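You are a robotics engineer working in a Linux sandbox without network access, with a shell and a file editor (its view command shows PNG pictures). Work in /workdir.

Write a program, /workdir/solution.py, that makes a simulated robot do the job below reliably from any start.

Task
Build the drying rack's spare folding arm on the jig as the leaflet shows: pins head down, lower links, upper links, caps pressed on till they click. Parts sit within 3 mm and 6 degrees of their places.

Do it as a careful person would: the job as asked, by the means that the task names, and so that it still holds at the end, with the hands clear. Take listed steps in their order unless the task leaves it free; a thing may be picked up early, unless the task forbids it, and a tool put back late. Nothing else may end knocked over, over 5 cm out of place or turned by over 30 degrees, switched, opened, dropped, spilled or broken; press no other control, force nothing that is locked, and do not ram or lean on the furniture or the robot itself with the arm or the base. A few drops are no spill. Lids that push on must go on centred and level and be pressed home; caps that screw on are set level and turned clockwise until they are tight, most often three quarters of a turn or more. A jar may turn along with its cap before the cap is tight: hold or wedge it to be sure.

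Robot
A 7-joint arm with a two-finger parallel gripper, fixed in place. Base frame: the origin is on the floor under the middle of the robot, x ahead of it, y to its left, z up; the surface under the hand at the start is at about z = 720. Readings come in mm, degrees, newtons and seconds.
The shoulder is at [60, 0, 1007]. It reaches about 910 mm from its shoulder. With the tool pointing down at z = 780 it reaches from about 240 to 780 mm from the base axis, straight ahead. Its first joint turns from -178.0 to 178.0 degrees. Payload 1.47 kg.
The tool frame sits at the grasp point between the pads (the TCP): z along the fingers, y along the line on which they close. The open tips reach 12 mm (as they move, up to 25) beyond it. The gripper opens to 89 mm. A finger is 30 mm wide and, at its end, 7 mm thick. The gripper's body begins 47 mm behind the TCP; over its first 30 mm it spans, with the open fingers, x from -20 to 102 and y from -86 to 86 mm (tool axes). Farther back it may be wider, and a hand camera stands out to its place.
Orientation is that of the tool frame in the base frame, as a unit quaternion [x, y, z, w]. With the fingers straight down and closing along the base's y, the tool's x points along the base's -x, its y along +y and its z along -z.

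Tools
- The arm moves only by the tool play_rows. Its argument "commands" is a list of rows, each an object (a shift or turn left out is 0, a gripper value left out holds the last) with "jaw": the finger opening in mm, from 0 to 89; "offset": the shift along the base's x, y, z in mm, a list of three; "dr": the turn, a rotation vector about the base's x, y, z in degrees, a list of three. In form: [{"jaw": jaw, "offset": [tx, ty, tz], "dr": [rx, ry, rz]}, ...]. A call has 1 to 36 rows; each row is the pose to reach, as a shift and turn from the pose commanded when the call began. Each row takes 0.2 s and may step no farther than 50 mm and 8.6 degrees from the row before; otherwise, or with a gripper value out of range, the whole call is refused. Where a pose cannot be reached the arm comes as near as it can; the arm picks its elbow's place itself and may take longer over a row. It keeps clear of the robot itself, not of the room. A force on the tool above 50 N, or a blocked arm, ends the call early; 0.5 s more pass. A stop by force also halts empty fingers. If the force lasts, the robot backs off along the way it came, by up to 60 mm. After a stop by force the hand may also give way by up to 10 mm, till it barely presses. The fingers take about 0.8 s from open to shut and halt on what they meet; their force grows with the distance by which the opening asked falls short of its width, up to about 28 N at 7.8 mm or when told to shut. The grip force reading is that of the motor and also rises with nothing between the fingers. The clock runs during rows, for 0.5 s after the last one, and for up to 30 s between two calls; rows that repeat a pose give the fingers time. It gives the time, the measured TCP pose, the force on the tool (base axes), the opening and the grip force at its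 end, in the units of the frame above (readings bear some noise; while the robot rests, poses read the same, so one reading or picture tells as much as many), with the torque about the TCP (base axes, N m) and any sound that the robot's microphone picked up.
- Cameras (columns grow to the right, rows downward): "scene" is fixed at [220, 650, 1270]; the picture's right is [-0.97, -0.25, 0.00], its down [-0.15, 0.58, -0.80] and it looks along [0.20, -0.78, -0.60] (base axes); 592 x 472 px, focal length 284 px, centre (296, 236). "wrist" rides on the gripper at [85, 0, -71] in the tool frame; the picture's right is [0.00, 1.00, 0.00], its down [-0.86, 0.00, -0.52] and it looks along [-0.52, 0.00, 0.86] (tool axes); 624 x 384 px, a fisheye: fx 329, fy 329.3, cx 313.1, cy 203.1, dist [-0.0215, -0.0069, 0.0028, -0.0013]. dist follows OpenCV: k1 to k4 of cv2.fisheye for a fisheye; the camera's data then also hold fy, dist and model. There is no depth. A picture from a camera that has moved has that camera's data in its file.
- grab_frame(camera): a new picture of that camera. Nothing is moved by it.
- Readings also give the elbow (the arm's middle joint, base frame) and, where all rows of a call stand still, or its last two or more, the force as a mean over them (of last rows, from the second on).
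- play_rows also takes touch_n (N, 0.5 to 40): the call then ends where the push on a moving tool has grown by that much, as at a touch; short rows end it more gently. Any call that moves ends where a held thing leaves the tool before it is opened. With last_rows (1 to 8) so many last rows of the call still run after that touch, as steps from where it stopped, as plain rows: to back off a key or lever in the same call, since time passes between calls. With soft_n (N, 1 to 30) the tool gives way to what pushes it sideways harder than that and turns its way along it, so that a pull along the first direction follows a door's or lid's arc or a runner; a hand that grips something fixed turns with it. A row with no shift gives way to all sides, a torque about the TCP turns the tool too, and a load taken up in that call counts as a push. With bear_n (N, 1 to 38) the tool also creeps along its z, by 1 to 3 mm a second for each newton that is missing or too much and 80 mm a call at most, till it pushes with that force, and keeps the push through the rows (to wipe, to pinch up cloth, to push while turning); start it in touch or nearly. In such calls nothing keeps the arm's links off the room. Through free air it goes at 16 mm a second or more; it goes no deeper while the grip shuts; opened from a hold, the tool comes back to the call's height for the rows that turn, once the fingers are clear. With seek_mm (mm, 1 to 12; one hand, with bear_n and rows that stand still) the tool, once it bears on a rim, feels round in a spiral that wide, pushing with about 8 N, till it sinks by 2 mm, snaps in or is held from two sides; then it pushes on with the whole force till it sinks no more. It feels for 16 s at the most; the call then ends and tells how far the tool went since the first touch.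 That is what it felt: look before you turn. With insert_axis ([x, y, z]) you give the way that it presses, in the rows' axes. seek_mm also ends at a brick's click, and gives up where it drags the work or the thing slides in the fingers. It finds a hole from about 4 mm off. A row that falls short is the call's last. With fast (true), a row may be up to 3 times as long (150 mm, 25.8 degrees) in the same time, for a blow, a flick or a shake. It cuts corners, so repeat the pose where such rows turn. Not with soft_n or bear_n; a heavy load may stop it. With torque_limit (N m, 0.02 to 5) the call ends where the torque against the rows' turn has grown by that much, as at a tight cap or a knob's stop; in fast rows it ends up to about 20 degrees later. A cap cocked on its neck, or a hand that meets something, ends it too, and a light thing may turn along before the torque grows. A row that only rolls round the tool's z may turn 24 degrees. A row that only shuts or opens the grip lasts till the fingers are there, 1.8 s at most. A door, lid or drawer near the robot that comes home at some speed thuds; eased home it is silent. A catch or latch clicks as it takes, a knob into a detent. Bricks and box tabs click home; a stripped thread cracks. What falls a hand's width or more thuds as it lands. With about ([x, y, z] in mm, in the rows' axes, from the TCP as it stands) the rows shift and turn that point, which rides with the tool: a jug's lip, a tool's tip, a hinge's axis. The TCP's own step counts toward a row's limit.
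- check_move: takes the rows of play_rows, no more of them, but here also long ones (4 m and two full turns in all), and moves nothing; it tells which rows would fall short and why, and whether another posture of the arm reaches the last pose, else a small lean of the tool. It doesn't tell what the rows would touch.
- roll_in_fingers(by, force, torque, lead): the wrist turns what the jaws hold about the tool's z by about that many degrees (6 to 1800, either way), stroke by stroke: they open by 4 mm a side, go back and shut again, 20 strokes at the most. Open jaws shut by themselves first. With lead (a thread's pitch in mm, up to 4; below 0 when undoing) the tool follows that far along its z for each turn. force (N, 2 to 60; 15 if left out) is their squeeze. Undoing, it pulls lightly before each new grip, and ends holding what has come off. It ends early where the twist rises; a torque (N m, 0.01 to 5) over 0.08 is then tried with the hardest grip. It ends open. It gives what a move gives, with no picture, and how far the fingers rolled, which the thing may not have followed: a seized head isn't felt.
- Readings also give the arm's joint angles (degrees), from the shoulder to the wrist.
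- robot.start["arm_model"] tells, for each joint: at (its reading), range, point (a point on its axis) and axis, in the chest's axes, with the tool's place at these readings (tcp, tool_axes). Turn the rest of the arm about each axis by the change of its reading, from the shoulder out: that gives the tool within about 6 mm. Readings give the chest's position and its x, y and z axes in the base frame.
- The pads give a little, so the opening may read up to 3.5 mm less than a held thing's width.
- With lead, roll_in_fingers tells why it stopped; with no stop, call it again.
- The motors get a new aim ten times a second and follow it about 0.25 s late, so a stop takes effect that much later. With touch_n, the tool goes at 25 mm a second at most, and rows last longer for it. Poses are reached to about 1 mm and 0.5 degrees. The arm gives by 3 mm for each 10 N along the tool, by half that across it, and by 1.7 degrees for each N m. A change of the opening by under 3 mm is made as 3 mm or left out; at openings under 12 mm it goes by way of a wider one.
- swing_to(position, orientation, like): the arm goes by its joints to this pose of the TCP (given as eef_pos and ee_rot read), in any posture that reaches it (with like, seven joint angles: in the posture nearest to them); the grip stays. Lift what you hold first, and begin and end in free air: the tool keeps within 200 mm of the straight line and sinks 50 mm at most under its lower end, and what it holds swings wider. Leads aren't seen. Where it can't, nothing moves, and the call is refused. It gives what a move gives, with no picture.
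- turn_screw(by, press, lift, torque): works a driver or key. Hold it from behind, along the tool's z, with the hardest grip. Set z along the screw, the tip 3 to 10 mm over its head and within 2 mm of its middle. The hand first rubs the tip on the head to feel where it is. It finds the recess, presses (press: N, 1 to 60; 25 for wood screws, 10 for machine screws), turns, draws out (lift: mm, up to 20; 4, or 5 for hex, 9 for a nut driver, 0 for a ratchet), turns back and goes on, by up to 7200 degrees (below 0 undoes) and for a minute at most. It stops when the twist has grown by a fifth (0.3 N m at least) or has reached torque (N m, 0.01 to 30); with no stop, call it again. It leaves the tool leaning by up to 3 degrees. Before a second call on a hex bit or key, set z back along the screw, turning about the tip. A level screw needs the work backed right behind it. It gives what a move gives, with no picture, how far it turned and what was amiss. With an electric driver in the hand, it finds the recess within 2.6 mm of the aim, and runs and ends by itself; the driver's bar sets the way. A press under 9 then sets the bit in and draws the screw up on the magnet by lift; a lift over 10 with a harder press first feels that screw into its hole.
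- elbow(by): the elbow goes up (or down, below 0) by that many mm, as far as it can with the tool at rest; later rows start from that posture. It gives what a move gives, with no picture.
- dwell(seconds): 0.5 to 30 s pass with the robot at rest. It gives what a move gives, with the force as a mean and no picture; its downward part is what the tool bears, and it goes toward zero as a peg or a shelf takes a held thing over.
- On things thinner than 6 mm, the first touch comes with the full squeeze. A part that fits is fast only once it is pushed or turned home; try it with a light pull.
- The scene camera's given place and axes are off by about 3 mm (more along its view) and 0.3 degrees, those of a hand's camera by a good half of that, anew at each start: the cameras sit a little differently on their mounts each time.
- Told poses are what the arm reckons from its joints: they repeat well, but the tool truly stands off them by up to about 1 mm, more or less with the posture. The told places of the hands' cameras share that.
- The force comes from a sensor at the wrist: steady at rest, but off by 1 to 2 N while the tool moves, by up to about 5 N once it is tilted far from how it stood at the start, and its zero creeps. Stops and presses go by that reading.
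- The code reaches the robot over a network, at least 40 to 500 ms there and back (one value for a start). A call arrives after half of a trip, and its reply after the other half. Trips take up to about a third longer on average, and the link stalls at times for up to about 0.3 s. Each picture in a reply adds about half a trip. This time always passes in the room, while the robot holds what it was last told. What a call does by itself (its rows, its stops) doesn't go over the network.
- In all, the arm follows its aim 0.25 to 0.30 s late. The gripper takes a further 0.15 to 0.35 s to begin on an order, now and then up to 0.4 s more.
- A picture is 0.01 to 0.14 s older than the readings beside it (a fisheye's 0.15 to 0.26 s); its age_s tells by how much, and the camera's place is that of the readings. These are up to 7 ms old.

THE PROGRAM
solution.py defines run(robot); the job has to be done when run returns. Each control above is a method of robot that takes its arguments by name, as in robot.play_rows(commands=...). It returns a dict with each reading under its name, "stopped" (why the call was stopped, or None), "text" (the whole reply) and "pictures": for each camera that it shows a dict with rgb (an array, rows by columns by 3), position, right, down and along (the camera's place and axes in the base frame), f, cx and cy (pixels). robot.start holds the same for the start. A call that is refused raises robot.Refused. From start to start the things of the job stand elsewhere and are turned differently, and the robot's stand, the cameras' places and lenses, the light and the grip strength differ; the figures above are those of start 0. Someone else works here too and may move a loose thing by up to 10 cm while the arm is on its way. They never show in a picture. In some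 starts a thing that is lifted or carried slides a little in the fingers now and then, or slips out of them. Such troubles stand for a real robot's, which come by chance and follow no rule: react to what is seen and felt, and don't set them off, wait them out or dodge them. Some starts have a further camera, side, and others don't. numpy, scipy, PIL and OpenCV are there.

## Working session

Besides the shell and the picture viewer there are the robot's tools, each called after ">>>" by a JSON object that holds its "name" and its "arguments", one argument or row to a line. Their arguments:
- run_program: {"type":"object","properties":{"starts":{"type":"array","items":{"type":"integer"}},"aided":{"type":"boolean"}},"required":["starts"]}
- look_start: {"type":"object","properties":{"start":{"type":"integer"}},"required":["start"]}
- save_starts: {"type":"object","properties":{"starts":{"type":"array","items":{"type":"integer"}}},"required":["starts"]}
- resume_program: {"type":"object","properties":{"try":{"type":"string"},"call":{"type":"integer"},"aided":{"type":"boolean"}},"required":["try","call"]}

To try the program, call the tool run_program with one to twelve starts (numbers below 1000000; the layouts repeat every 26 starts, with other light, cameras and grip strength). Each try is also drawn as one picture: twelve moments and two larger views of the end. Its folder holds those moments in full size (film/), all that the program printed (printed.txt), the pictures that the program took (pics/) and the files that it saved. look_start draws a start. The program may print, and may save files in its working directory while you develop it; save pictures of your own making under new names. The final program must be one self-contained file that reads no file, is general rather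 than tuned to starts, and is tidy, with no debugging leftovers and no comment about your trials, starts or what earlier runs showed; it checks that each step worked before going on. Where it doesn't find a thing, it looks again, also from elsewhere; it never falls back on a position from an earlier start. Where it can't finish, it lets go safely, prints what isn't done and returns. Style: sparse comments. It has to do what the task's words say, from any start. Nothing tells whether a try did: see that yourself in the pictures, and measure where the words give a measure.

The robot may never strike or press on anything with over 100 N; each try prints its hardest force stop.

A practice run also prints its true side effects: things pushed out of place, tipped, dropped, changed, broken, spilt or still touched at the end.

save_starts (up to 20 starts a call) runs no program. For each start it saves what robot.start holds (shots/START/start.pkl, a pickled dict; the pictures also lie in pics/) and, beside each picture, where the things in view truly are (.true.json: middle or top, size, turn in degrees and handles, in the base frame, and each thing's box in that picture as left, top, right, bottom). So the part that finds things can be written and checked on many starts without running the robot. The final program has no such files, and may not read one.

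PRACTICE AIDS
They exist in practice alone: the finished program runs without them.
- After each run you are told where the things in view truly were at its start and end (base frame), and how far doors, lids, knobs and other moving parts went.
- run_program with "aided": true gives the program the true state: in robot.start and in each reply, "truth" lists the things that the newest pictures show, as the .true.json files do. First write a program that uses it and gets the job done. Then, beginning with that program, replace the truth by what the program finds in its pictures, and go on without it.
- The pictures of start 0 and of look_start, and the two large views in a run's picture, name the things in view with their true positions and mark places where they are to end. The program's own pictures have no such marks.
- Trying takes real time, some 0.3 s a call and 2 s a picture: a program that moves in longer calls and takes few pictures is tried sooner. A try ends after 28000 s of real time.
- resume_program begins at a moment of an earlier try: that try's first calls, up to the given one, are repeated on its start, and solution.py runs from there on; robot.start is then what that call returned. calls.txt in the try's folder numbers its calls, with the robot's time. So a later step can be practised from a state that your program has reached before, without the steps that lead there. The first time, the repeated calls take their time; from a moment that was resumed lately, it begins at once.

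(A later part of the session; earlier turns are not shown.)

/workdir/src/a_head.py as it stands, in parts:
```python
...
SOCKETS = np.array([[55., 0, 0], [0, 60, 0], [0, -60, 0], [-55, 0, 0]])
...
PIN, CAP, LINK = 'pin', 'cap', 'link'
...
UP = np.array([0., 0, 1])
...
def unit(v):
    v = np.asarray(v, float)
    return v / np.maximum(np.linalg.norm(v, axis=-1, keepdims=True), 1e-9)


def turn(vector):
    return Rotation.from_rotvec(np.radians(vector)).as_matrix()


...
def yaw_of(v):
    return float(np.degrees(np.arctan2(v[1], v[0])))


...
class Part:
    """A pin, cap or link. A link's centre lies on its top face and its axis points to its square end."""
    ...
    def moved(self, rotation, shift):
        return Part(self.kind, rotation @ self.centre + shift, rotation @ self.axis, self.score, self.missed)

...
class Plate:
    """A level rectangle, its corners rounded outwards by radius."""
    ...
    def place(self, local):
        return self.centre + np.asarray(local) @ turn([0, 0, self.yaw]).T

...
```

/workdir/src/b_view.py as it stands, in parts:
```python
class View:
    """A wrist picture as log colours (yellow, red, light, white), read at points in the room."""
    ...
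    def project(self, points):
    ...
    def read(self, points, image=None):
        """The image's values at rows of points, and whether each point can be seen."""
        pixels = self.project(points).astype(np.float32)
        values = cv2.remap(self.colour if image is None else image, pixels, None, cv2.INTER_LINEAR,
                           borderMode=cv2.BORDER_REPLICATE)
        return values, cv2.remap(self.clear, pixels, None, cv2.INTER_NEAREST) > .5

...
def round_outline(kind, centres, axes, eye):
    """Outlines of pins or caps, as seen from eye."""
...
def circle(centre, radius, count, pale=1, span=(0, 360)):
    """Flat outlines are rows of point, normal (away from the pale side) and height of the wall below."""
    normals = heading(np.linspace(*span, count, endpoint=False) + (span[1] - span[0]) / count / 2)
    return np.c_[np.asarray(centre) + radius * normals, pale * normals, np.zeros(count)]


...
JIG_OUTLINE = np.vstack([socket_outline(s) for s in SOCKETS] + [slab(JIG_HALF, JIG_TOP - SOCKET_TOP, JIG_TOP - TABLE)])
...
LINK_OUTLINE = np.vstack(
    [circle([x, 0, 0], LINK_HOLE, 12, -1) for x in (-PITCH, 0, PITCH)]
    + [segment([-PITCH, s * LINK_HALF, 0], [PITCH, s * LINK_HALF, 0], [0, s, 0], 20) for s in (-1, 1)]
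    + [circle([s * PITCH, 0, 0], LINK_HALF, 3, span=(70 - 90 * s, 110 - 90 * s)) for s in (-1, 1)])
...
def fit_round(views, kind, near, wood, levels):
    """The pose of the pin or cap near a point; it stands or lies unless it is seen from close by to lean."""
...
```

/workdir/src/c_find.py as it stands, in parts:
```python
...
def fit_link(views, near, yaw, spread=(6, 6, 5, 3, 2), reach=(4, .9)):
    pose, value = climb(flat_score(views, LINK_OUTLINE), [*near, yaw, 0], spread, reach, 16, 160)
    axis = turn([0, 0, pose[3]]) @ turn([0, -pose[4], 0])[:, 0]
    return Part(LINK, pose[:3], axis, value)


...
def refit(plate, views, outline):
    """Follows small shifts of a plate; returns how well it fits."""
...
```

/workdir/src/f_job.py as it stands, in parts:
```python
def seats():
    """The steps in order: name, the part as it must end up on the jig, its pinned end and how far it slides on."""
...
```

View /workdir/runs/012_start2/film.png

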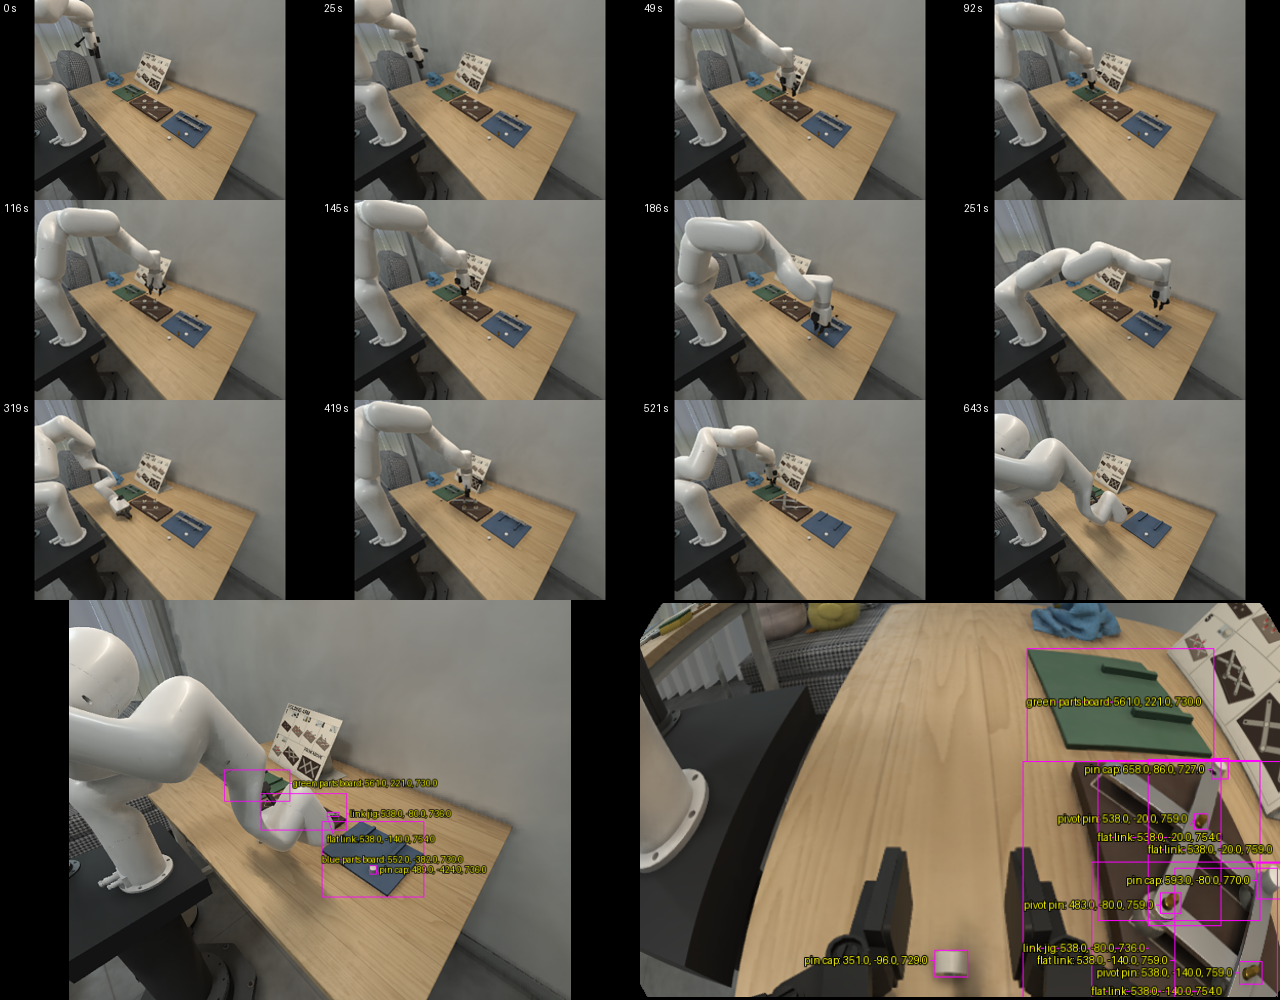

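```bash
cd /workdir && cat > /tmp/lib2.py <<'E'
import pickle,glob,sys,time,types
exec(''.join(open('/workdir/src/'+n).read() for n in ('a_head.py','b_view.py','c_find.py','d_arm.py','e_plan.py','f_job.py')))
np.set_printoptions(precision=1,suppress=True,linewidth=200)
def load(run):
    run=glob.glob(f'/workdir/runs/{run}*')[0]
    d=pickle.load(open(run+'/rec.pkl','rb')); mount=d['rec'][-1]['mount']; V={}
    for r in d['rec']:
        r['pic']['rgb']=cv2.imread(f"{run}/pics/{r['call']:03d}_wrist.png")[...,::-1].copy()
        v=View(r['pic'],r['p'],r['R'],r['width'],mount); v.r=r; v.held=r['held'] and Part(*r['held']); V[r['call']]=v
    return V,d['wood'],Plate(*d['jig'])
def crop(v,c,S=70,k=4,img=None):
    img=v.picture['rgb'] if img is None else img
    u=v.project(c); o=np.rint(u).astype(int)-S//2
    im=np.pad(img,((S,S),(S,S),(0,0)))[o[1]+S:o[1]+2*S,o[0]+S:o[0]+2*S]
    return cv2.resize(im,None,fx=k,fy=k,interpolation=cv2.INTER_CUBIC),lambda P:(v.project(P)-o+.5)*k-.5
def draw(im,pr,v,p,col):
    if p.kind==LINK:
        side=unit(np.cross(UP,p.axis)); pts=p.centre+LINK_OUTLINE[:,:1]*p.axis+LINK_OUTLINE[:,1:2]*side
    else:
        pts,n,w=round_outline(p.kind,p.centre[None],p.axis[None],v.eye); pts=pts[0][w[0]>0]
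    for q in pr(pts): cv2.circle(im,tuple(int(round(a)) for a in q),1,col,-1)
def sheet(ims,cols):
    while len(ims)%cols: ims.append(ims[0]*0)
    cv2.imwrite('/workdir/v/m.png',np.vstack([np.hstack(ims[i:i+cols]) for i in range(0,len(ims),cols)])[...,::-1])
E
cat > /tmp/t8.py <<'E'
exec(open('/tmp/lib2.py').read())
V,wood,jig=load('012'); ims=[]
print(list(V))
for c,v in V.items():
    if v.held:
        p=v.held.moved(v.rotation,v.tcp); j=Plate(jig.centre.copy(),jig.yaw); s=refit(j,[v],JIG_OUTLINE)
        o='%d %s jig %.2f %s %.1f'%(c,p.kind,s,(j.centre-jig.centre)[:2],j.yaw-jig.yaw)
        im,pr=crop(v,p.centre,*( (100,3) if p.kind!=LINK else (300,1)))
        if p.kind==LINK: im,pr=crop(v,v.tcp+v.rotation@[25,0,20],300,1)
        draw(im,pr,v,p,(255,0,0)); ims.append(im)
        if p.kind==LINK:
            l=fit_link([v],p.centre,yaw_of(p.axis),(3,3,2,1,2),(2.5,.6)); o+=' link %.2f %s %s'%(l.score,v.rotation.T@(l.centre-p.centre),np.degrees(v.rotation.T@(l.axis-p.axis)))
        print(o)
S=jig.place(SOCKETS)
for (a,b),s,kind in zip([(60,63),(87,90),(114,117),(177,180),(284,287)],[0,1,2,3,0],[PIN]*4+[CAP]):
    t=S[s]+UP*(7 if kind==PIN else 18); p=fit_round([V[a],V[b]],kind,t,wood,[732,746,752] if kind==PIN else [762,772]); print(kind,p.centre-t,'%.0f %.2f'%(p.tilt,p.score))
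    for x in (a,b): im,pr=crop(V[x],t,100,3); draw(im,pr,V[x],p,(255,0,0)); ims.append(im)
for c,(n,seat,e,d) in zip((200,220,240,260),list(seats())[4:8]):
    t=seat.moved(turn([0,0,jig.yaw]),jig.centre); l=fit_link([V[c]],t.centre,yaw_of(t.axis),(3,3,3,1,2),(2.5,.8)); print(n,l.centre-t.centre,np.degrees(l.axis-t.axis),'%.2f'%l.score)
    im,pr=crop(V[c],t.centre,300,1); draw(im,pr,V[c],l,(255,0,0)); ims.append(im)
sheet(ims,6)
E
python3 /tmp/t8.py
```

```text
[ WARN:0@0.474] global loadsave.cpp:275 findDecoder imread_('/workdir/runs/012_start2/pics/004_wrist.png'): can't open/read file: check file path/integrity
Traceback (most recent call last):
  File "/tmp/t8.py", line 2, in <module>
    V,wood,jig=load('012'); ims=[]
               ~~~~^^^^^^^
  File "<string>", line 8, in load
TypeError: 'NoneType' object is not subscriptable
```

View /workdir/v/m.png

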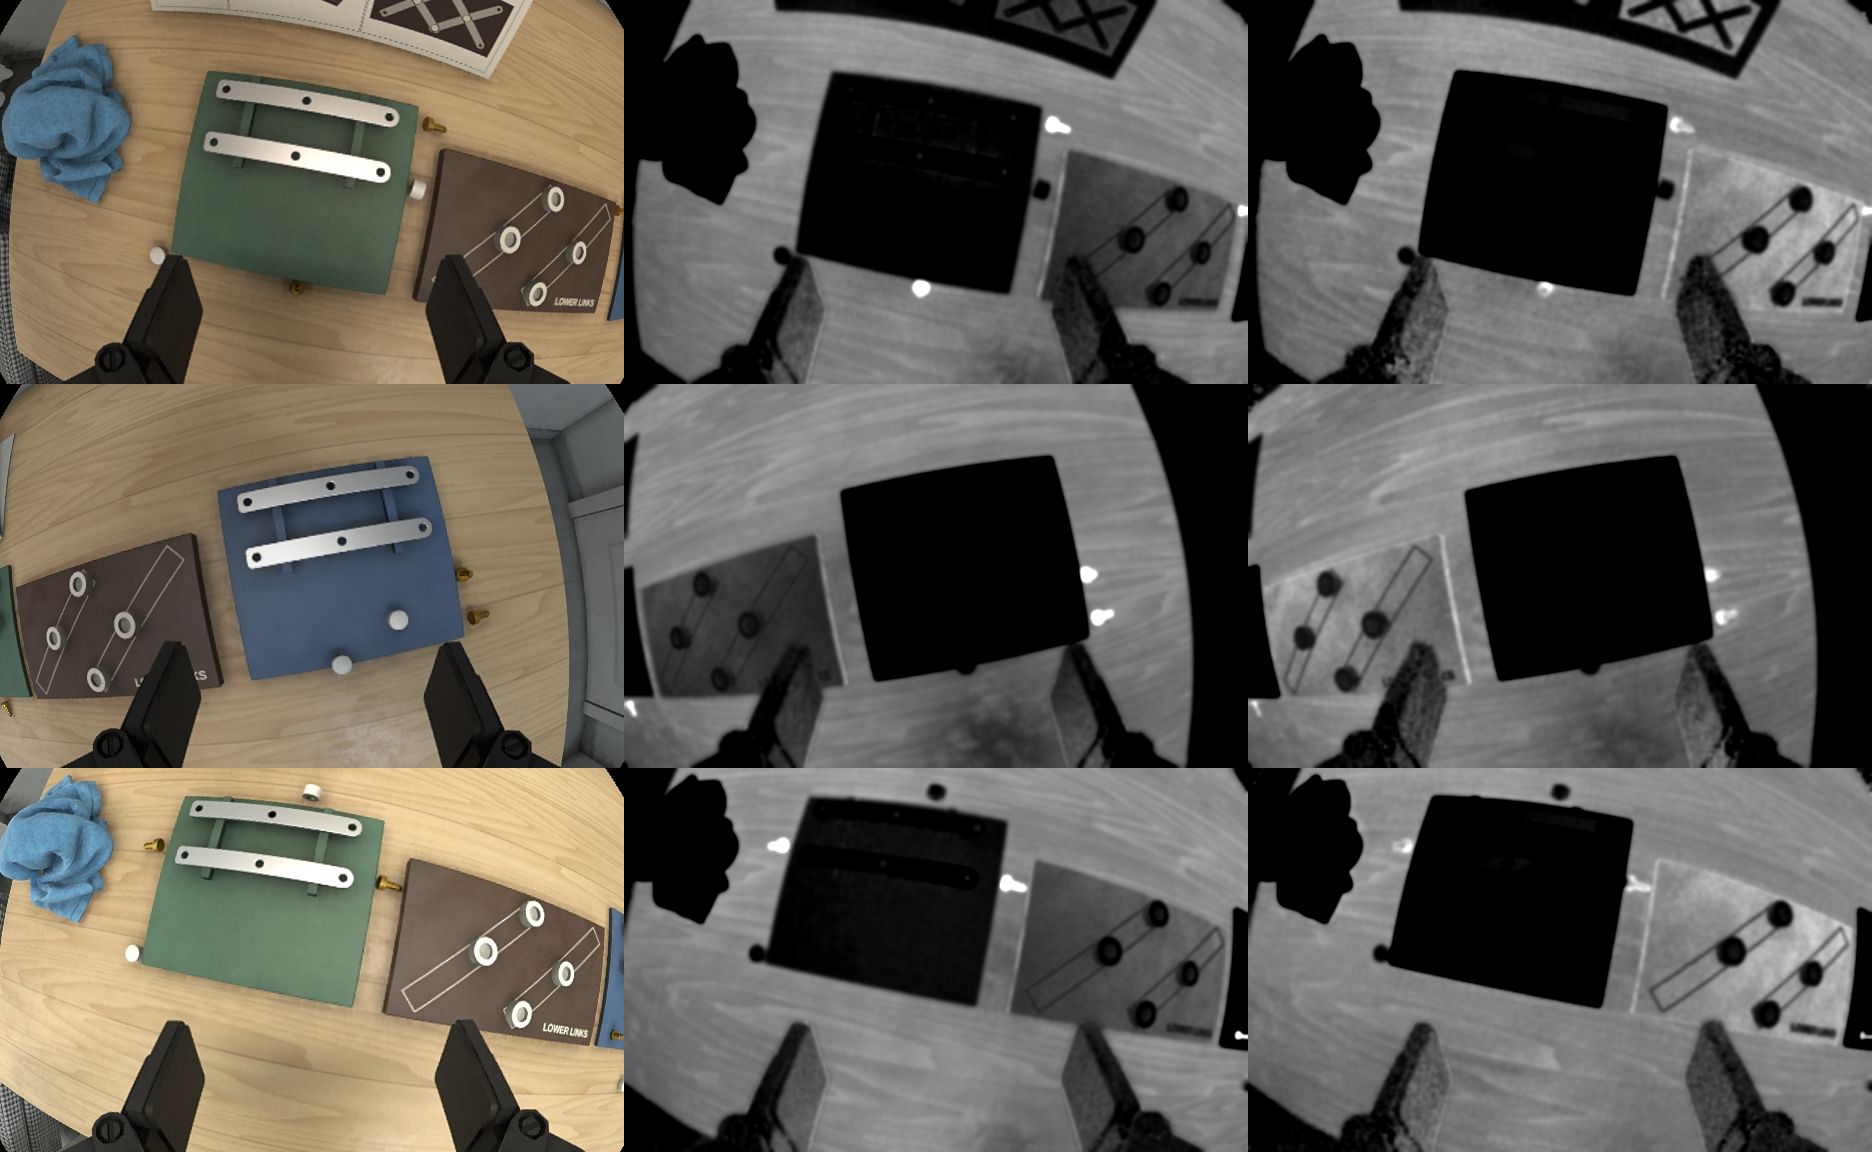

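```bash
cd /workdir && ls runs/012_start2/pics | grep wrist.png | head -12 | tr '\n' ' '; ls runs/012_start2/pics | grep -c wrist.png; grep -c grab_frame runs/012_start2/calls.txt; head -5 runs/012_start2/calls.txt
python3 - <<'E'
s=open('/tmp/lib2.py').read()
s=s.replace("    for r in d['rec']:\n","    files=sorted(glob.glob(run+'/pics/*_wrist.png'))[1:]\n    for r,f in zip(d['rec'],files):\n").replace("""f"{run}/pics/{r['call']:03d}_wrist.png\"""","f")
open('/tmp/lib2.py','w').write(s)
E
rm v/m.png; python3 /tmp/t8.py
```

```text
000_wrist.png 005_wrist.png 009_wrist.png 012_wrist.png 016_wrist.png 020_wrist.png 023_wrist.png 027_wrist.png 035_wrist.png 038_wrist.png 042_wrist.png 046_wrist.png 55
54
1 2.4 s play_rows
2 6.0 s swing_to
3 8.2 s play_rows
4 8.7 s grab_frame
5 10.7 s swing_to
[4, 7, 10, 13, 16, 19, 22, 28, 31, 34, 37, 40, 43, 52, 60, 63, 66, 69, 78, 87, 90, 93, 96, 105, 114, 117, 120, 123, 138, 141, 156, 159, 168, 177, 180, 183, 192, 200, 203, 212, 220, 223, 232, 240, 243, 252, 260, 263, 266, 275, 284, 287, 290, 293]
52 pin jig 0.54 [-0.3 -0.2] 0.2
78 pin jig 0.58 [-0.3  0.4] 0.0
105 pin jig 0.58 [ 0.1 -0.4] 0.0
168 pin jig 0.55 [-0.4 -0.5] -0.0
192 link jig 0.49 [-0.2 -0.9] -0.1 link 0.77 [-0.8  0.5  0.6] [ 0.  -0.2 -1.6]
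212 link jig 0.35 [0.2 0.7] 0.1 link 0.76 [ 0.3  0.3 -0.4] [-0.   0.   0.2]
232 link jig 0.28 [ 0.3 -2. ] 0.6 link 0.72 [-1.1  0.1  0.7] [ 0.  -0.3 -1.7]
252 link jig 0.24 [0. 0.] 0.0 link 0.76 [-0.5  0.4  0.3] [-0.1  0.2  2.3]
275 cap jig 0.30 [-1.6 -3.9] 0.2
pin [-1.3 -0.4  1.9] 0 0.31
pin [-0.5 -0.2  1.5] 0 0.24
pin [4.4 3.1 1.2] 37 0.25
pin [-0.8 -0.3  1.9] 0 0.27
cap [-0.3  0.1 -2. ] 0 0.39
lower link 1 [0.2 0.1 1.3] [ 0.1  0.  -1.2] 0.72
lower link 2 [-0.  -0.6  1.8] [0.1 0.1 1.2] 0.65
upper link 1 [0.3 0.1 1.7] [ 0.1 -0.2 -1.3] 0.73
upper link 2 [ 0.5 -0.3  1.8] [ 0.1 -0.1  1.1] 0.75
```

```bash
cd /workdir && cat build.sh && wc -l src/*.py && cat src/a_head.py src/b_view.py
```

```text
#!/bin/bash
cd /workdir/src
cat a_head.py b_view.py c_find.py d_arm.py e_plan.py f_job.py > ../solution.py
[ "$1" = dev ] && cat z_dev.py >> ../solution.py
python3 -m py_compile ../solution.py && wc -l ../solution.py
  133 src/a_head.py
  264 src/b_view.py
  269 src/c_find.py
  110 src/d_arm.py
  124 src/e_plan.py
  302 src/f_job.py
   69 src/z_dev.py
 1271 total
"""Builds the drying rack's spare folding arm on its jig: pins, lower links, upper links, caps.

Lengths are in mm and angles in degrees, in the base frame unless named otherwise.
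"""
from dataclasses import dataclass, field
from itertools import product

import cv2
import numpy as np
from scipy import ndimage
from scipy.optimize import least_squares
from scipy.spatial.transform import Rotation

TABLE, BOARD_TOP, JIG_TOP, RAIL_TOP, SOCKET_TOP = 720., 729., 732., 741., 752.
SOCKET_DEPTH, SOCKET_OUTER, SOCKET_INNER = 6., 14., 8.5
SOCKETS = np.array([[55., 0, 0], [0, 60, 0], [0, -60, 0], [-55, 0, 0]])
JIG_HALF, BOARD_HALF = (80., 150.), (100., 115.)
RAILS, RAIL_HALF = np.array([[48., 53, 12], [48, -53, 12]]), (46., 4.5)
PITCH, LINK_HALF, LINK_THICK, LINK_HOLE = 81.4, 10., 5., 4.5
PIN, CAP, LINK = 'pin', 'cap', 'link'
# Coaxial cylinders (from, to, radius), measured from the middle along the axis that points up when assembled.
SHAPES = {PIN: [(-13., -7., 7.9), (-7., 13., 3.9)], CAP: [(-7., 7., 9.4)]}
# Resting poses (tilt, height of the middle).
STANDING, LYING = {PIN: (0., 13.), CAP: (0., 7.)}, {PIN: (103., 5.8), CAP: (90., 9.4)}
GRIP_WIDTH = {PIN: 7.8, CAP: 18.8, LINK: 20.}
# The least scores for a blob and for a fitted outline to count as a part.
SPOT, FIT = {PIN: .2, CAP: .12}, {PIN: .12, CAP: .15, LINK: .45}

PAD_HALF, PAD_THICK, PAD_REACH = 15., 7., 25.
HOVER = 825.
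UP = np.array([0., 0, 1])


class Trouble(Exception):
    """The job can't go on."""


class Blocked(Trouble):
    """The arm can't get to where it should."""


class Dropped(Exception):
    """The held part has left the fingers."""


def unit(v):
    v = np.asarray(v, float)
    return v / np.maximum(np.linalg.norm(v, axis=-1, keepdims=True), 1e-9)


def turn(vector):
    return Rotation.from_rotvec(np.radians(vector)).as_matrix()


def heading(yaw):
    a = np.radians(yaw)
    return np.stack([np.cos(a), np.sin(a), 0 * a], -1)


def yaw_of(v):
    return float(np.degrees(np.arctan2(v[1], v[0])))


def angle(a, b):
    return float(np.degrees(np.arccos(np.clip(unit(a) @ unit(b), -1, 1))))


def wrap(a):
    return (a + 180) % 360 - 180


def apart(a, b):
    return float(np.hypot(a[0] - b[0], a[1] - b[1]))


def at(p, z):
    return np.array([p[0], p[1], z], float)


def hand(yaw, tilt=0.):
    """Fingers down with the camera towards yaw; a positive tilt raises the camera's side."""
    return turn([0, 0, yaw]) @ turn([0, -tilt, 0]) @ np.diag([1., -1, -1])


def disc(radius):
    return cv2.getStructuringElement(cv2.MORPH_ELLIPSE, (2 * radius + 1,) * 2)


def box_points(xs, ys, zs):
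    return np.stack(np.meshgrid(xs, ys, zs), -1).reshape(-1, 3).astype(float)


@dataclass(eq=False)
class Part:
    """A pin, cap or link. A link's centre lies on its top face and its axis points to its square end."""
    kind: str
    centre: np.ndarray
    axis: np.ndarray
    score: float = 0.
    missed: list = field(default_factory=list)

    @property
    def tilt(self):
        return angle(self.axis, UP)

    def moved(self, rotation, shift):
        return Part(self.kind, rotation @ self.centre + shift, rotation @ self.axis, self.score, self.missed)

    def hull(self, up=UP):
        """Points on the part's edges."""
        if self.kind == LINK:
            local = box_points(np.linspace(-1, 1, 15) * (PITCH + LINK_HALF), [-LINK_HALF, LINK_HALF], [0, -LINK_THICK])
        else:
            local = np.concatenate([np.c_[np.full(16, end), radius * heading(np.arange(16) * 22.5)[:, :2]]
                                    for *ends, radius in SHAPES[self.kind] for end in ends])
        side = unit(np.cross(up + [1e-3, 2e-3, 0], self.axis))
        return self.centre + local @ np.array([self.axis, side, np.cross(self.axis, side)])


@dataclass
class Plate:
    """A level rectangle, its corners rounded outwards by radius."""
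    centre: np.ndarray
    yaw: float = 0.
    half: tuple = (0., 0.)
    radius: float = 0.

    def place(self, local):
        return self.centre + np.asarray(local) @ turn([0, 0, self.yaw]).T

    def distance(self, points):
        local = (points - self.centre) @ turn([0, 0, self.yaw])
        return np.linalg.norm(np.maximum(abs(local[..., :2]) - self.half, 0), axis=-1) - self.radius
class View:
    """A wrist picture as log colours (yellow, red, light, white), read at points in the room."""

    def __init__(self, picture, tcp, rotation, opening, mount):
        self.picture, self.tcp, self.rotation, self.mount = picture, tcp, rotation, mount
        self.axes = np.array([picture['right'], picture['down'], picture['along']], float)
        rgb = cv2.GaussianBlur(picture['rgb'].astype(np.float32), (0, 0), .7)
        r, g, b = np.moveaxis(np.log(rgb + 6), 2, 0)
        self.colour = np.dstack([(r + g) / 2 - b, r - g, (r + g + b) / 3, np.minimum(np.minimum(r, g), b)])
        self.gleam = (rgb[..., :2].min(2) > 200) & (rgb[..., 1] > rgb[..., 2] + 6)
        self.clear = self.unmasked(opening)

    @property
    def eye(self):
        return self.picture['position'] + self.mount[:3] @ self.axes

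    def unmasked(self, opening):
        height, width = self.colour.shape[:2]
        rows, cols = np.ogrid[:height, :width]
        mask = (np.hypot(cols - width / 2, rows - height / 2) < .54 * width).astype(np.uint8)
        mask[[0, 1, -2, -1]] = mask[:, [0, 1, -2, -1]] = 0
        reach = PAD_REACH - max(0., opening - 20) ** 2.4 / 2050
        for side in (-1, 1):
            for thick, low, high in ((9, 2, -22), (16, -19, -45), (36, -32, -60)):
                ys = side * (opening / 2 + np.array([-2, thick]))
                corners = box_points([-17, 17], ys, [reach + low, reach + high])
                pixels = self.project(self.tcp + corners @ self.rotation.T)
                cv2.fillConvexPoly(mask, cv2.convexHull(pixels.astype(np.int32)), 0)
        return mask.astype(np.float32)

    def project(self, points):
        pic = self.picture
        c = ((points - self.eye) @ (self.axes.T @ turn(self.mount[3:]))).astype(np.float32)
        radius = np.maximum(np.hypot(c[..., 0], c[..., 1]), 1e-6)
        t = np.minimum(np.arctan2(radius, c[..., 2]), 1.4)
        k, t2 = [float(d) for d in pic['dist']], t * t
        scale = t * (1 + t2 * (k[0] + t2 * (k[1] + t2 * (k[2] + t2 * k[3])))) / radius
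        return np.stack([pic['f'] * scale * c[..., 0] + pic['cx'] - .5,
                         pic['fy'] * scale * c[..., 1] + pic['cy'] - .5], -1)

    def read(self, points, image=None):
        """The image's values at rows of points, and whether each point can be seen."""
        pixels = self.project(points).astype(np.float32)
        values = cv2.remap(self.colour if image is None else image, pixels, None, cv2.INTER_LINEAR,
                           borderMode=cv2.BORDER_REPLICATE)
        return values, cv2.remap(self.clear, pixels, None, cv2.INTER_NEAREST) > .5

    def brass(self, wood):
        """How much each pixel is brass, its rim being judged against what lies behind it."""
        yellow = self.colour[..., 0] - wood[0]
        yellow[self.gleam & (cv2.dilate(yellow, disc(7)) > .25)] = .4
        behind = cv2.erode(np.minimum(yellow, 0), disc(2))
        core = cv2.dilate((yellow > .2).astype(np.float32), disc(2))
        share = np.clip((yellow - behind - .05) / (.3 - behind), 0, 1) * core
        return cv2.morphologyEx(share.astype(np.float32), cv2.MORPH_CLOSE, disc(2))


class Grid:
    """A level raster of the work area."""

    def __init__(self, low, high, step):
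        self.low, self.step = np.array(low[:2], float), step
        xs, ys = (np.arange(low[i], high[i], step) for i in (0, 1))
        self.xy = np.stack(np.meshgrid(xs, ys, indexing='ij'), -1)

    def points(self, z):
        return np.dstack([self.xy, np.full(self.xy.shape[:2], z)])

    def lookup(self, image, points):
        index = np.rint((points[..., :2] - self.low) / self.step).astype(int)
        return image[np.clip(index[..., 0], 0, image.shape[0] - 1), np.clip(index[..., 1], 0, image.shape[1] - 1)]

    def ring(self, inner, outer):
        n = int(outer / self.step) + 1
        r = np.hypot(*np.ogrid[-n:n + 1, -n:n + 1]) * self.step
        return ((r >= inner) & (r <= outer)).astype(np.uint8)

    def mean(self, image, inner, outer):
        kernel = self.ring(inner, outer).astype(np.float32)
        return cv2.filter2D(image, -1, kernel / kernel.sum())

    def box_mean(self, image, yaw, xs, ys):
        n = int(np.hypot(max(map(abs, xs)), max(map(abs, ys))) / self.step) + 1
        x, y, _ = np.moveaxis(np.dstack(np.mgrid[-n:n + 1, -n:n + 1, 0:1]) * self.step @ turn([0, 0, yaw]), 2, 0)
        kernel = ((x >= xs[0]) & (x <= xs[1]) & (y >= ys[0]) & (y <= ys[1])).astype(np.float32)
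        return cv2.filter2D(image, -1, kernel / kernel.sum())

    def peaks(self, score, least, spacing):
        tops = (score >= cv2.dilate(score, self.ring(0, spacing))) & (score > least)
        return sorted(zip(score[tops], self.xy[tops]), key=lambda peak: -peak[0])


def climb(score, start, spread, reach, rounds=10, count=120):
    """Maximises score(poses, reach) by a shrinking random search; reach is the edge probe's length."""
    rng = np.random.default_rng(0)
    best, spread = np.array(start, float), np.array(spread, float)
    for probe in np.geomspace(*reach, rounds):
        poses = best + rng.normal(size=(count, len(best))) * spread
        poses[0] = best
        elite = poses[np.argsort(-score(poses, probe))[:count // 10]]
        best, spread = elite.mean(0), .3 * spread + .7 * elite.std(0)
    return best, float(score(best[None], reach[1])[0])


def edges(view, points, normals, reach, image=None):
    """How well the picture shows an edge at these points with their outward normals, and which can be seen.
    Inside lies something pale, or whatever is high in the given image."""
    inner, seen_inner = view.read(points - reach * normals, image)
    outer, seen_outer = view.read(points + reach * normals, image)
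    step = inner - outer
    if image is None:
        size = np.sqrt(4 * step[..., 0] ** 2 + 6 * step[..., 1] ** 2 + step[..., 2] ** 2)
        step = size / (size + .2) * np.where(step[..., 3] > -.02, 1, .35)
    return step, seen_inner & seen_outer


def round_outline(kind, centres, axes, eye):
    """Outlines of pins or caps, as seen from eye."""
    centres, axes = centres[:, None], unit(axes)[:, None]
    sight = unit(eye - centres)
    facing = (sight * axes).sum(-1, keepdims=True)
    near = unit(sight - facing * axes + 1e-6)
    across, along = np.cross(axes, near), unit(axes - facing * sight + 1e-6)
    side_on = np.sqrt(np.maximum(1 - facing ** 2, 1e-6))
    phi = np.radians(np.linspace(-80, 80, 9))[:, None]
    arc = np.hypot(np.cos(phi), facing * np.sin(phi)) * np.pi / 9
    pieces = []
    for n, (low, high, radius) in enumerate(SHAPES[kind]):
        found = []
        for end, height in ((-1, low), (1, high))[n:]:
            rim = radius - 1.1 * n
            for half in (1, -1) if kind == CAP else (1,):
                radial = np.sin(phi) * across - half * np.where(end * facing > 0, 1, -1) * np.cos(phi) * near
                normal = unit(half * end * np.cos(phi) * along + abs(facing) * np.sin(phi) * across)
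                shown = 1 if half == 1 else np.clip(3 * end * facing, 0, .7)
                found.append((centres + height * axes + rim * radial, normal, rim * arc * shown))
        heights = np.linspace(low + 1, high - 1 - 2 * n, int((high - low) / 2.5))[:, None]
        for side in (-1, 1):
            line = centres + heights * axes + side * radius * across
            found.append((line, np.broadcast_to(side * across, line.shape), 2.5 * side_on + 0 * heights))
        points, normals, weights = (np.concatenate(item, 1) for item in zip(*found))
        for low, high, radius in SHAPES[kind][:n] + SHAPES[kind][n + 1:]:
            offset = points + .5 * normals - centres
            a, b = (offset * along).sum(-1, keepdims=True), (offset * across).sum(-1, keepdims=True)
            beyond = (a - np.clip(a, low * side_on, high * side_on)) / np.maximum(abs(facing), .05)
            weights = weights * (np.hypot(beyond, b) > radius)
        pieces.append((points, normals, weights[..., 0]))
    return [np.concatenate(item, 1) for item in zip(*pieces)]


def circle(centre, radius, count, pale=1, span=(0, 360)):
    """Flat outlines are rows of point, normal (away from the pale side) and height of the wall below."""
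    normals = heading(np.linspace(*span, count, endpoint=False) + (span[1] - span[0]) / count / 2)
    return np.c_[np.asarray(centre) + radius * normals, pale * normals, np.zeros(count)]


def segment(a, b, normal, count, wall=0.):
    return np.c_[np.linspace(a, b, count), np.tile([*normal, wall], (count, 1))]


def slab(half, z, wall):
    x, y = half
    return np.vstack([segment([s * x, 5 - y, z], [s * x, y - 5, z], [-s, 0, 0], 16, wall) for s in (-1, 1)]
                     + [segment([5 - x, s * y, z], [x - 5, s * y, z], [0, -s, 0], 16, wall) for s in (-1, 1)])


def socket_outline(centre):
    return np.vstack([circle(centre, SOCKET_OUTER, 20), circle(centre, SOCKET_INNER, 12, -1)])


JIG_OUTLINE = np.vstack([socket_outline(s) for s in SOCKETS] + [slab(JIG_HALF, JIG_TOP - SOCKET_TOP, JIG_TOP - TABLE)])
BOARD_OUTLINE = slab(BOARD_HALF, 0, BOARD_TOP - TABLE)
LINK_OUTLINE = np.vstack(
    [circle([x, 0, 0], LINK_HOLE, 12, -1) for x in (-PITCH, 0, PITCH)]
    + [segment([-PITCH, s * LINK_HALF, 0], [PITCH, s * LINK_HALF, 0], [0, s, 0], 20) for s in (-1, 1)]
    + [circle([s * PITCH, 0, 0], LINK_HALF, 3, span=(70 - 90 * s, 110 - 90 * s)) for s in (-1, 1)])


def flat_score(views, outline):
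    """Scores a flat outline at poses (x, y, z, yaw) or (x, y, z, yaw, rise of its x axis)."""
    def score(poses, reach):
        rise = poses[:, 4] if poses.shape[1] > 4 else 0 * poses[:, 3]
        frames = Rotation.from_euler('yz', np.c_[-rise, poses[:, 3]], degrees=True).as_matrix().transpose(0, 2, 1)
        points, normals = poses[:, None, :3] + outline[:, :3] @ frames, outline[:, 3:6] @ frames
        found = []
        for view in views:
            walls = outline[:, 6:] * (((view.eye - points) * normals).sum(-1, keepdims=True) < 0)
            found.append(edges(view, points - walls * UP, normals, reach))
        step, seen = np.concatenate(found, 2)
        return (step * seen).sum(1) / np.maximum(seen.sum(1), .3 * seen.shape[1])
    return score


def round_score(views, kind, wood):
    images = [view.brass(wood) if kind == PIN else None for view in views]

    def score(poses, reach):
        total = 0
        for view, image in zip(views, images):
            points, normals, lengths = round_outline(kind, poses[:, :3], poses[:, 3:], view.eye)
            far = max(1., np.linalg.norm(poses[0, :3] - view.eye) / 220)
            step, seen = edges(view, points, normals, reach * far, image)
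            total = total + ((step - .2) * seen * lengths).sum(1)
        return total / len(views) / (60 if kind == PIN else 70)
    return score


def fit_round(views, kind, near, wood, levels):
    """The pose of the pin or cap near a point; it stands or lies unless it is seen from close by to lean."""
    score, rng = round_score(views, kind, wood), np.random.default_rng(0)
    close = min(np.linalg.norm(view.eye - at(near, levels[-1])) for view in views) < 270
    fits = []
    for (tilt, height), count, tries, trust in ((STANDING[kind], 500, 1, 1), (LYING[kind], 2000, 3, 1),
                                                ((50, 13), 1500, 2, .88))[:2 + close]:
        def posed(x):
            return np.c_[x[:, :3], heading(x[:, 3]) * np.sin(np.radians(tilt)) + UP * np.cos(np.radians(tilt))]
        x = np.c_[near[:2] + rng.normal(size=(count, 2)) * 5, rng.choice(levels, count) + height,
                  rng.uniform(0, 360, count)]
        x = x[np.argsort(-score(posed(x), 2.5))]
        for _ in range(tries):
            best, value = climb(lambda y, reach: score(posed(y), reach), x[0], [2, 2, 2, 12], (2.2, .7), 10, 80)
            fits.append((value * trust, posed(best[None])[0]))
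            if tilt and close:
                pose, value = climb(score, fits[-1][1], [1.] * 3 + [.13] * 3, (1.4, .7))
                fits.append((value * .88, pose))
            x = x[abs(wrap(x[:, 3] - x[0, 3])) > 35]
    value, pose = max(fits, key=lambda fit: fit[0])
    part = Part(kind, pose[:3], unit(pose[3:]), value)
    if kind == CAP and hole_evidence(views, part, 1) > hole_evidence(views, part, -1):
        part.axis = -part.axis
    return part


def hole_evidence(views, cap, end):
    """Above zero if one end of a cap shows a dark middle, below if it shows a plain face."""
    axis = end * cap.axis
    high = unit(UP - axis[2] * axis) if abs(axis[2]) < .9 else unit(np.cross(axis, [1, 0, 0]))
    phi = np.radians(np.linspace(-70, 70, 9))[:, None]
    radial = np.cos(phi) * high + np.sin(phi) * np.cross(axis, high)
    evidence = 0.
    for view in views:
        colour, seen = view.read(cap.centre + 7 * axis + np.array([1., 2.2, 6, 7.2])[:, None, None] * radial)
        darkness = np.median(colour[2:, :, 2]) - np.median(colour[:2, :, 2])
        evidence += (darkness - .22) * max(unit(view.eye - cap.centre) @ axis - .2, 0) * seen.all()
    return evidence


def spot(view, kind, grid, wood, z=TABLE + 15):
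    """A map of how much each place of the grid looks like a pin or a cap."""
    points = grid.points(z)
    colour, seen = view.read(points)
    seen = cv2.erode(seen.astype(np.uint8), grid.ring(0, 9)) * (np.linalg.norm(points - view.eye, axis=2) < 480)
    colour = colour - wood
    if kind == PIN:
        return grid.mean(np.clip(colour[..., 0] - .05, 0, .6), 0, 5) * seen
    colour[..., 3] = cv2.morphologyEx(np.ascontiguousarray(colour[..., 3]), cv2.MORPH_OPEN, grid.ring(0, 2.2))
    face = grid.mean(colour, 4, 7)
    smooth = grid.mean(np.ascontiguousarray(colour[..., 3]), 0, 2.5)
    shifts = np.rint(heading(np.arange(0., 360, 30))[:, :2] * 16 / grid.step).astype(int)
    around = np.sort([np.roll(smooth, shift, (0, 1)) for shift in shifts], 0)[-3]
    tint = np.hypot(face[..., 0] + .2, 1.5 * (face[..., 1] + .1))
    return (face[..., 3] - around - 2 * np.maximum(tint - .12, 0)) * seen
```

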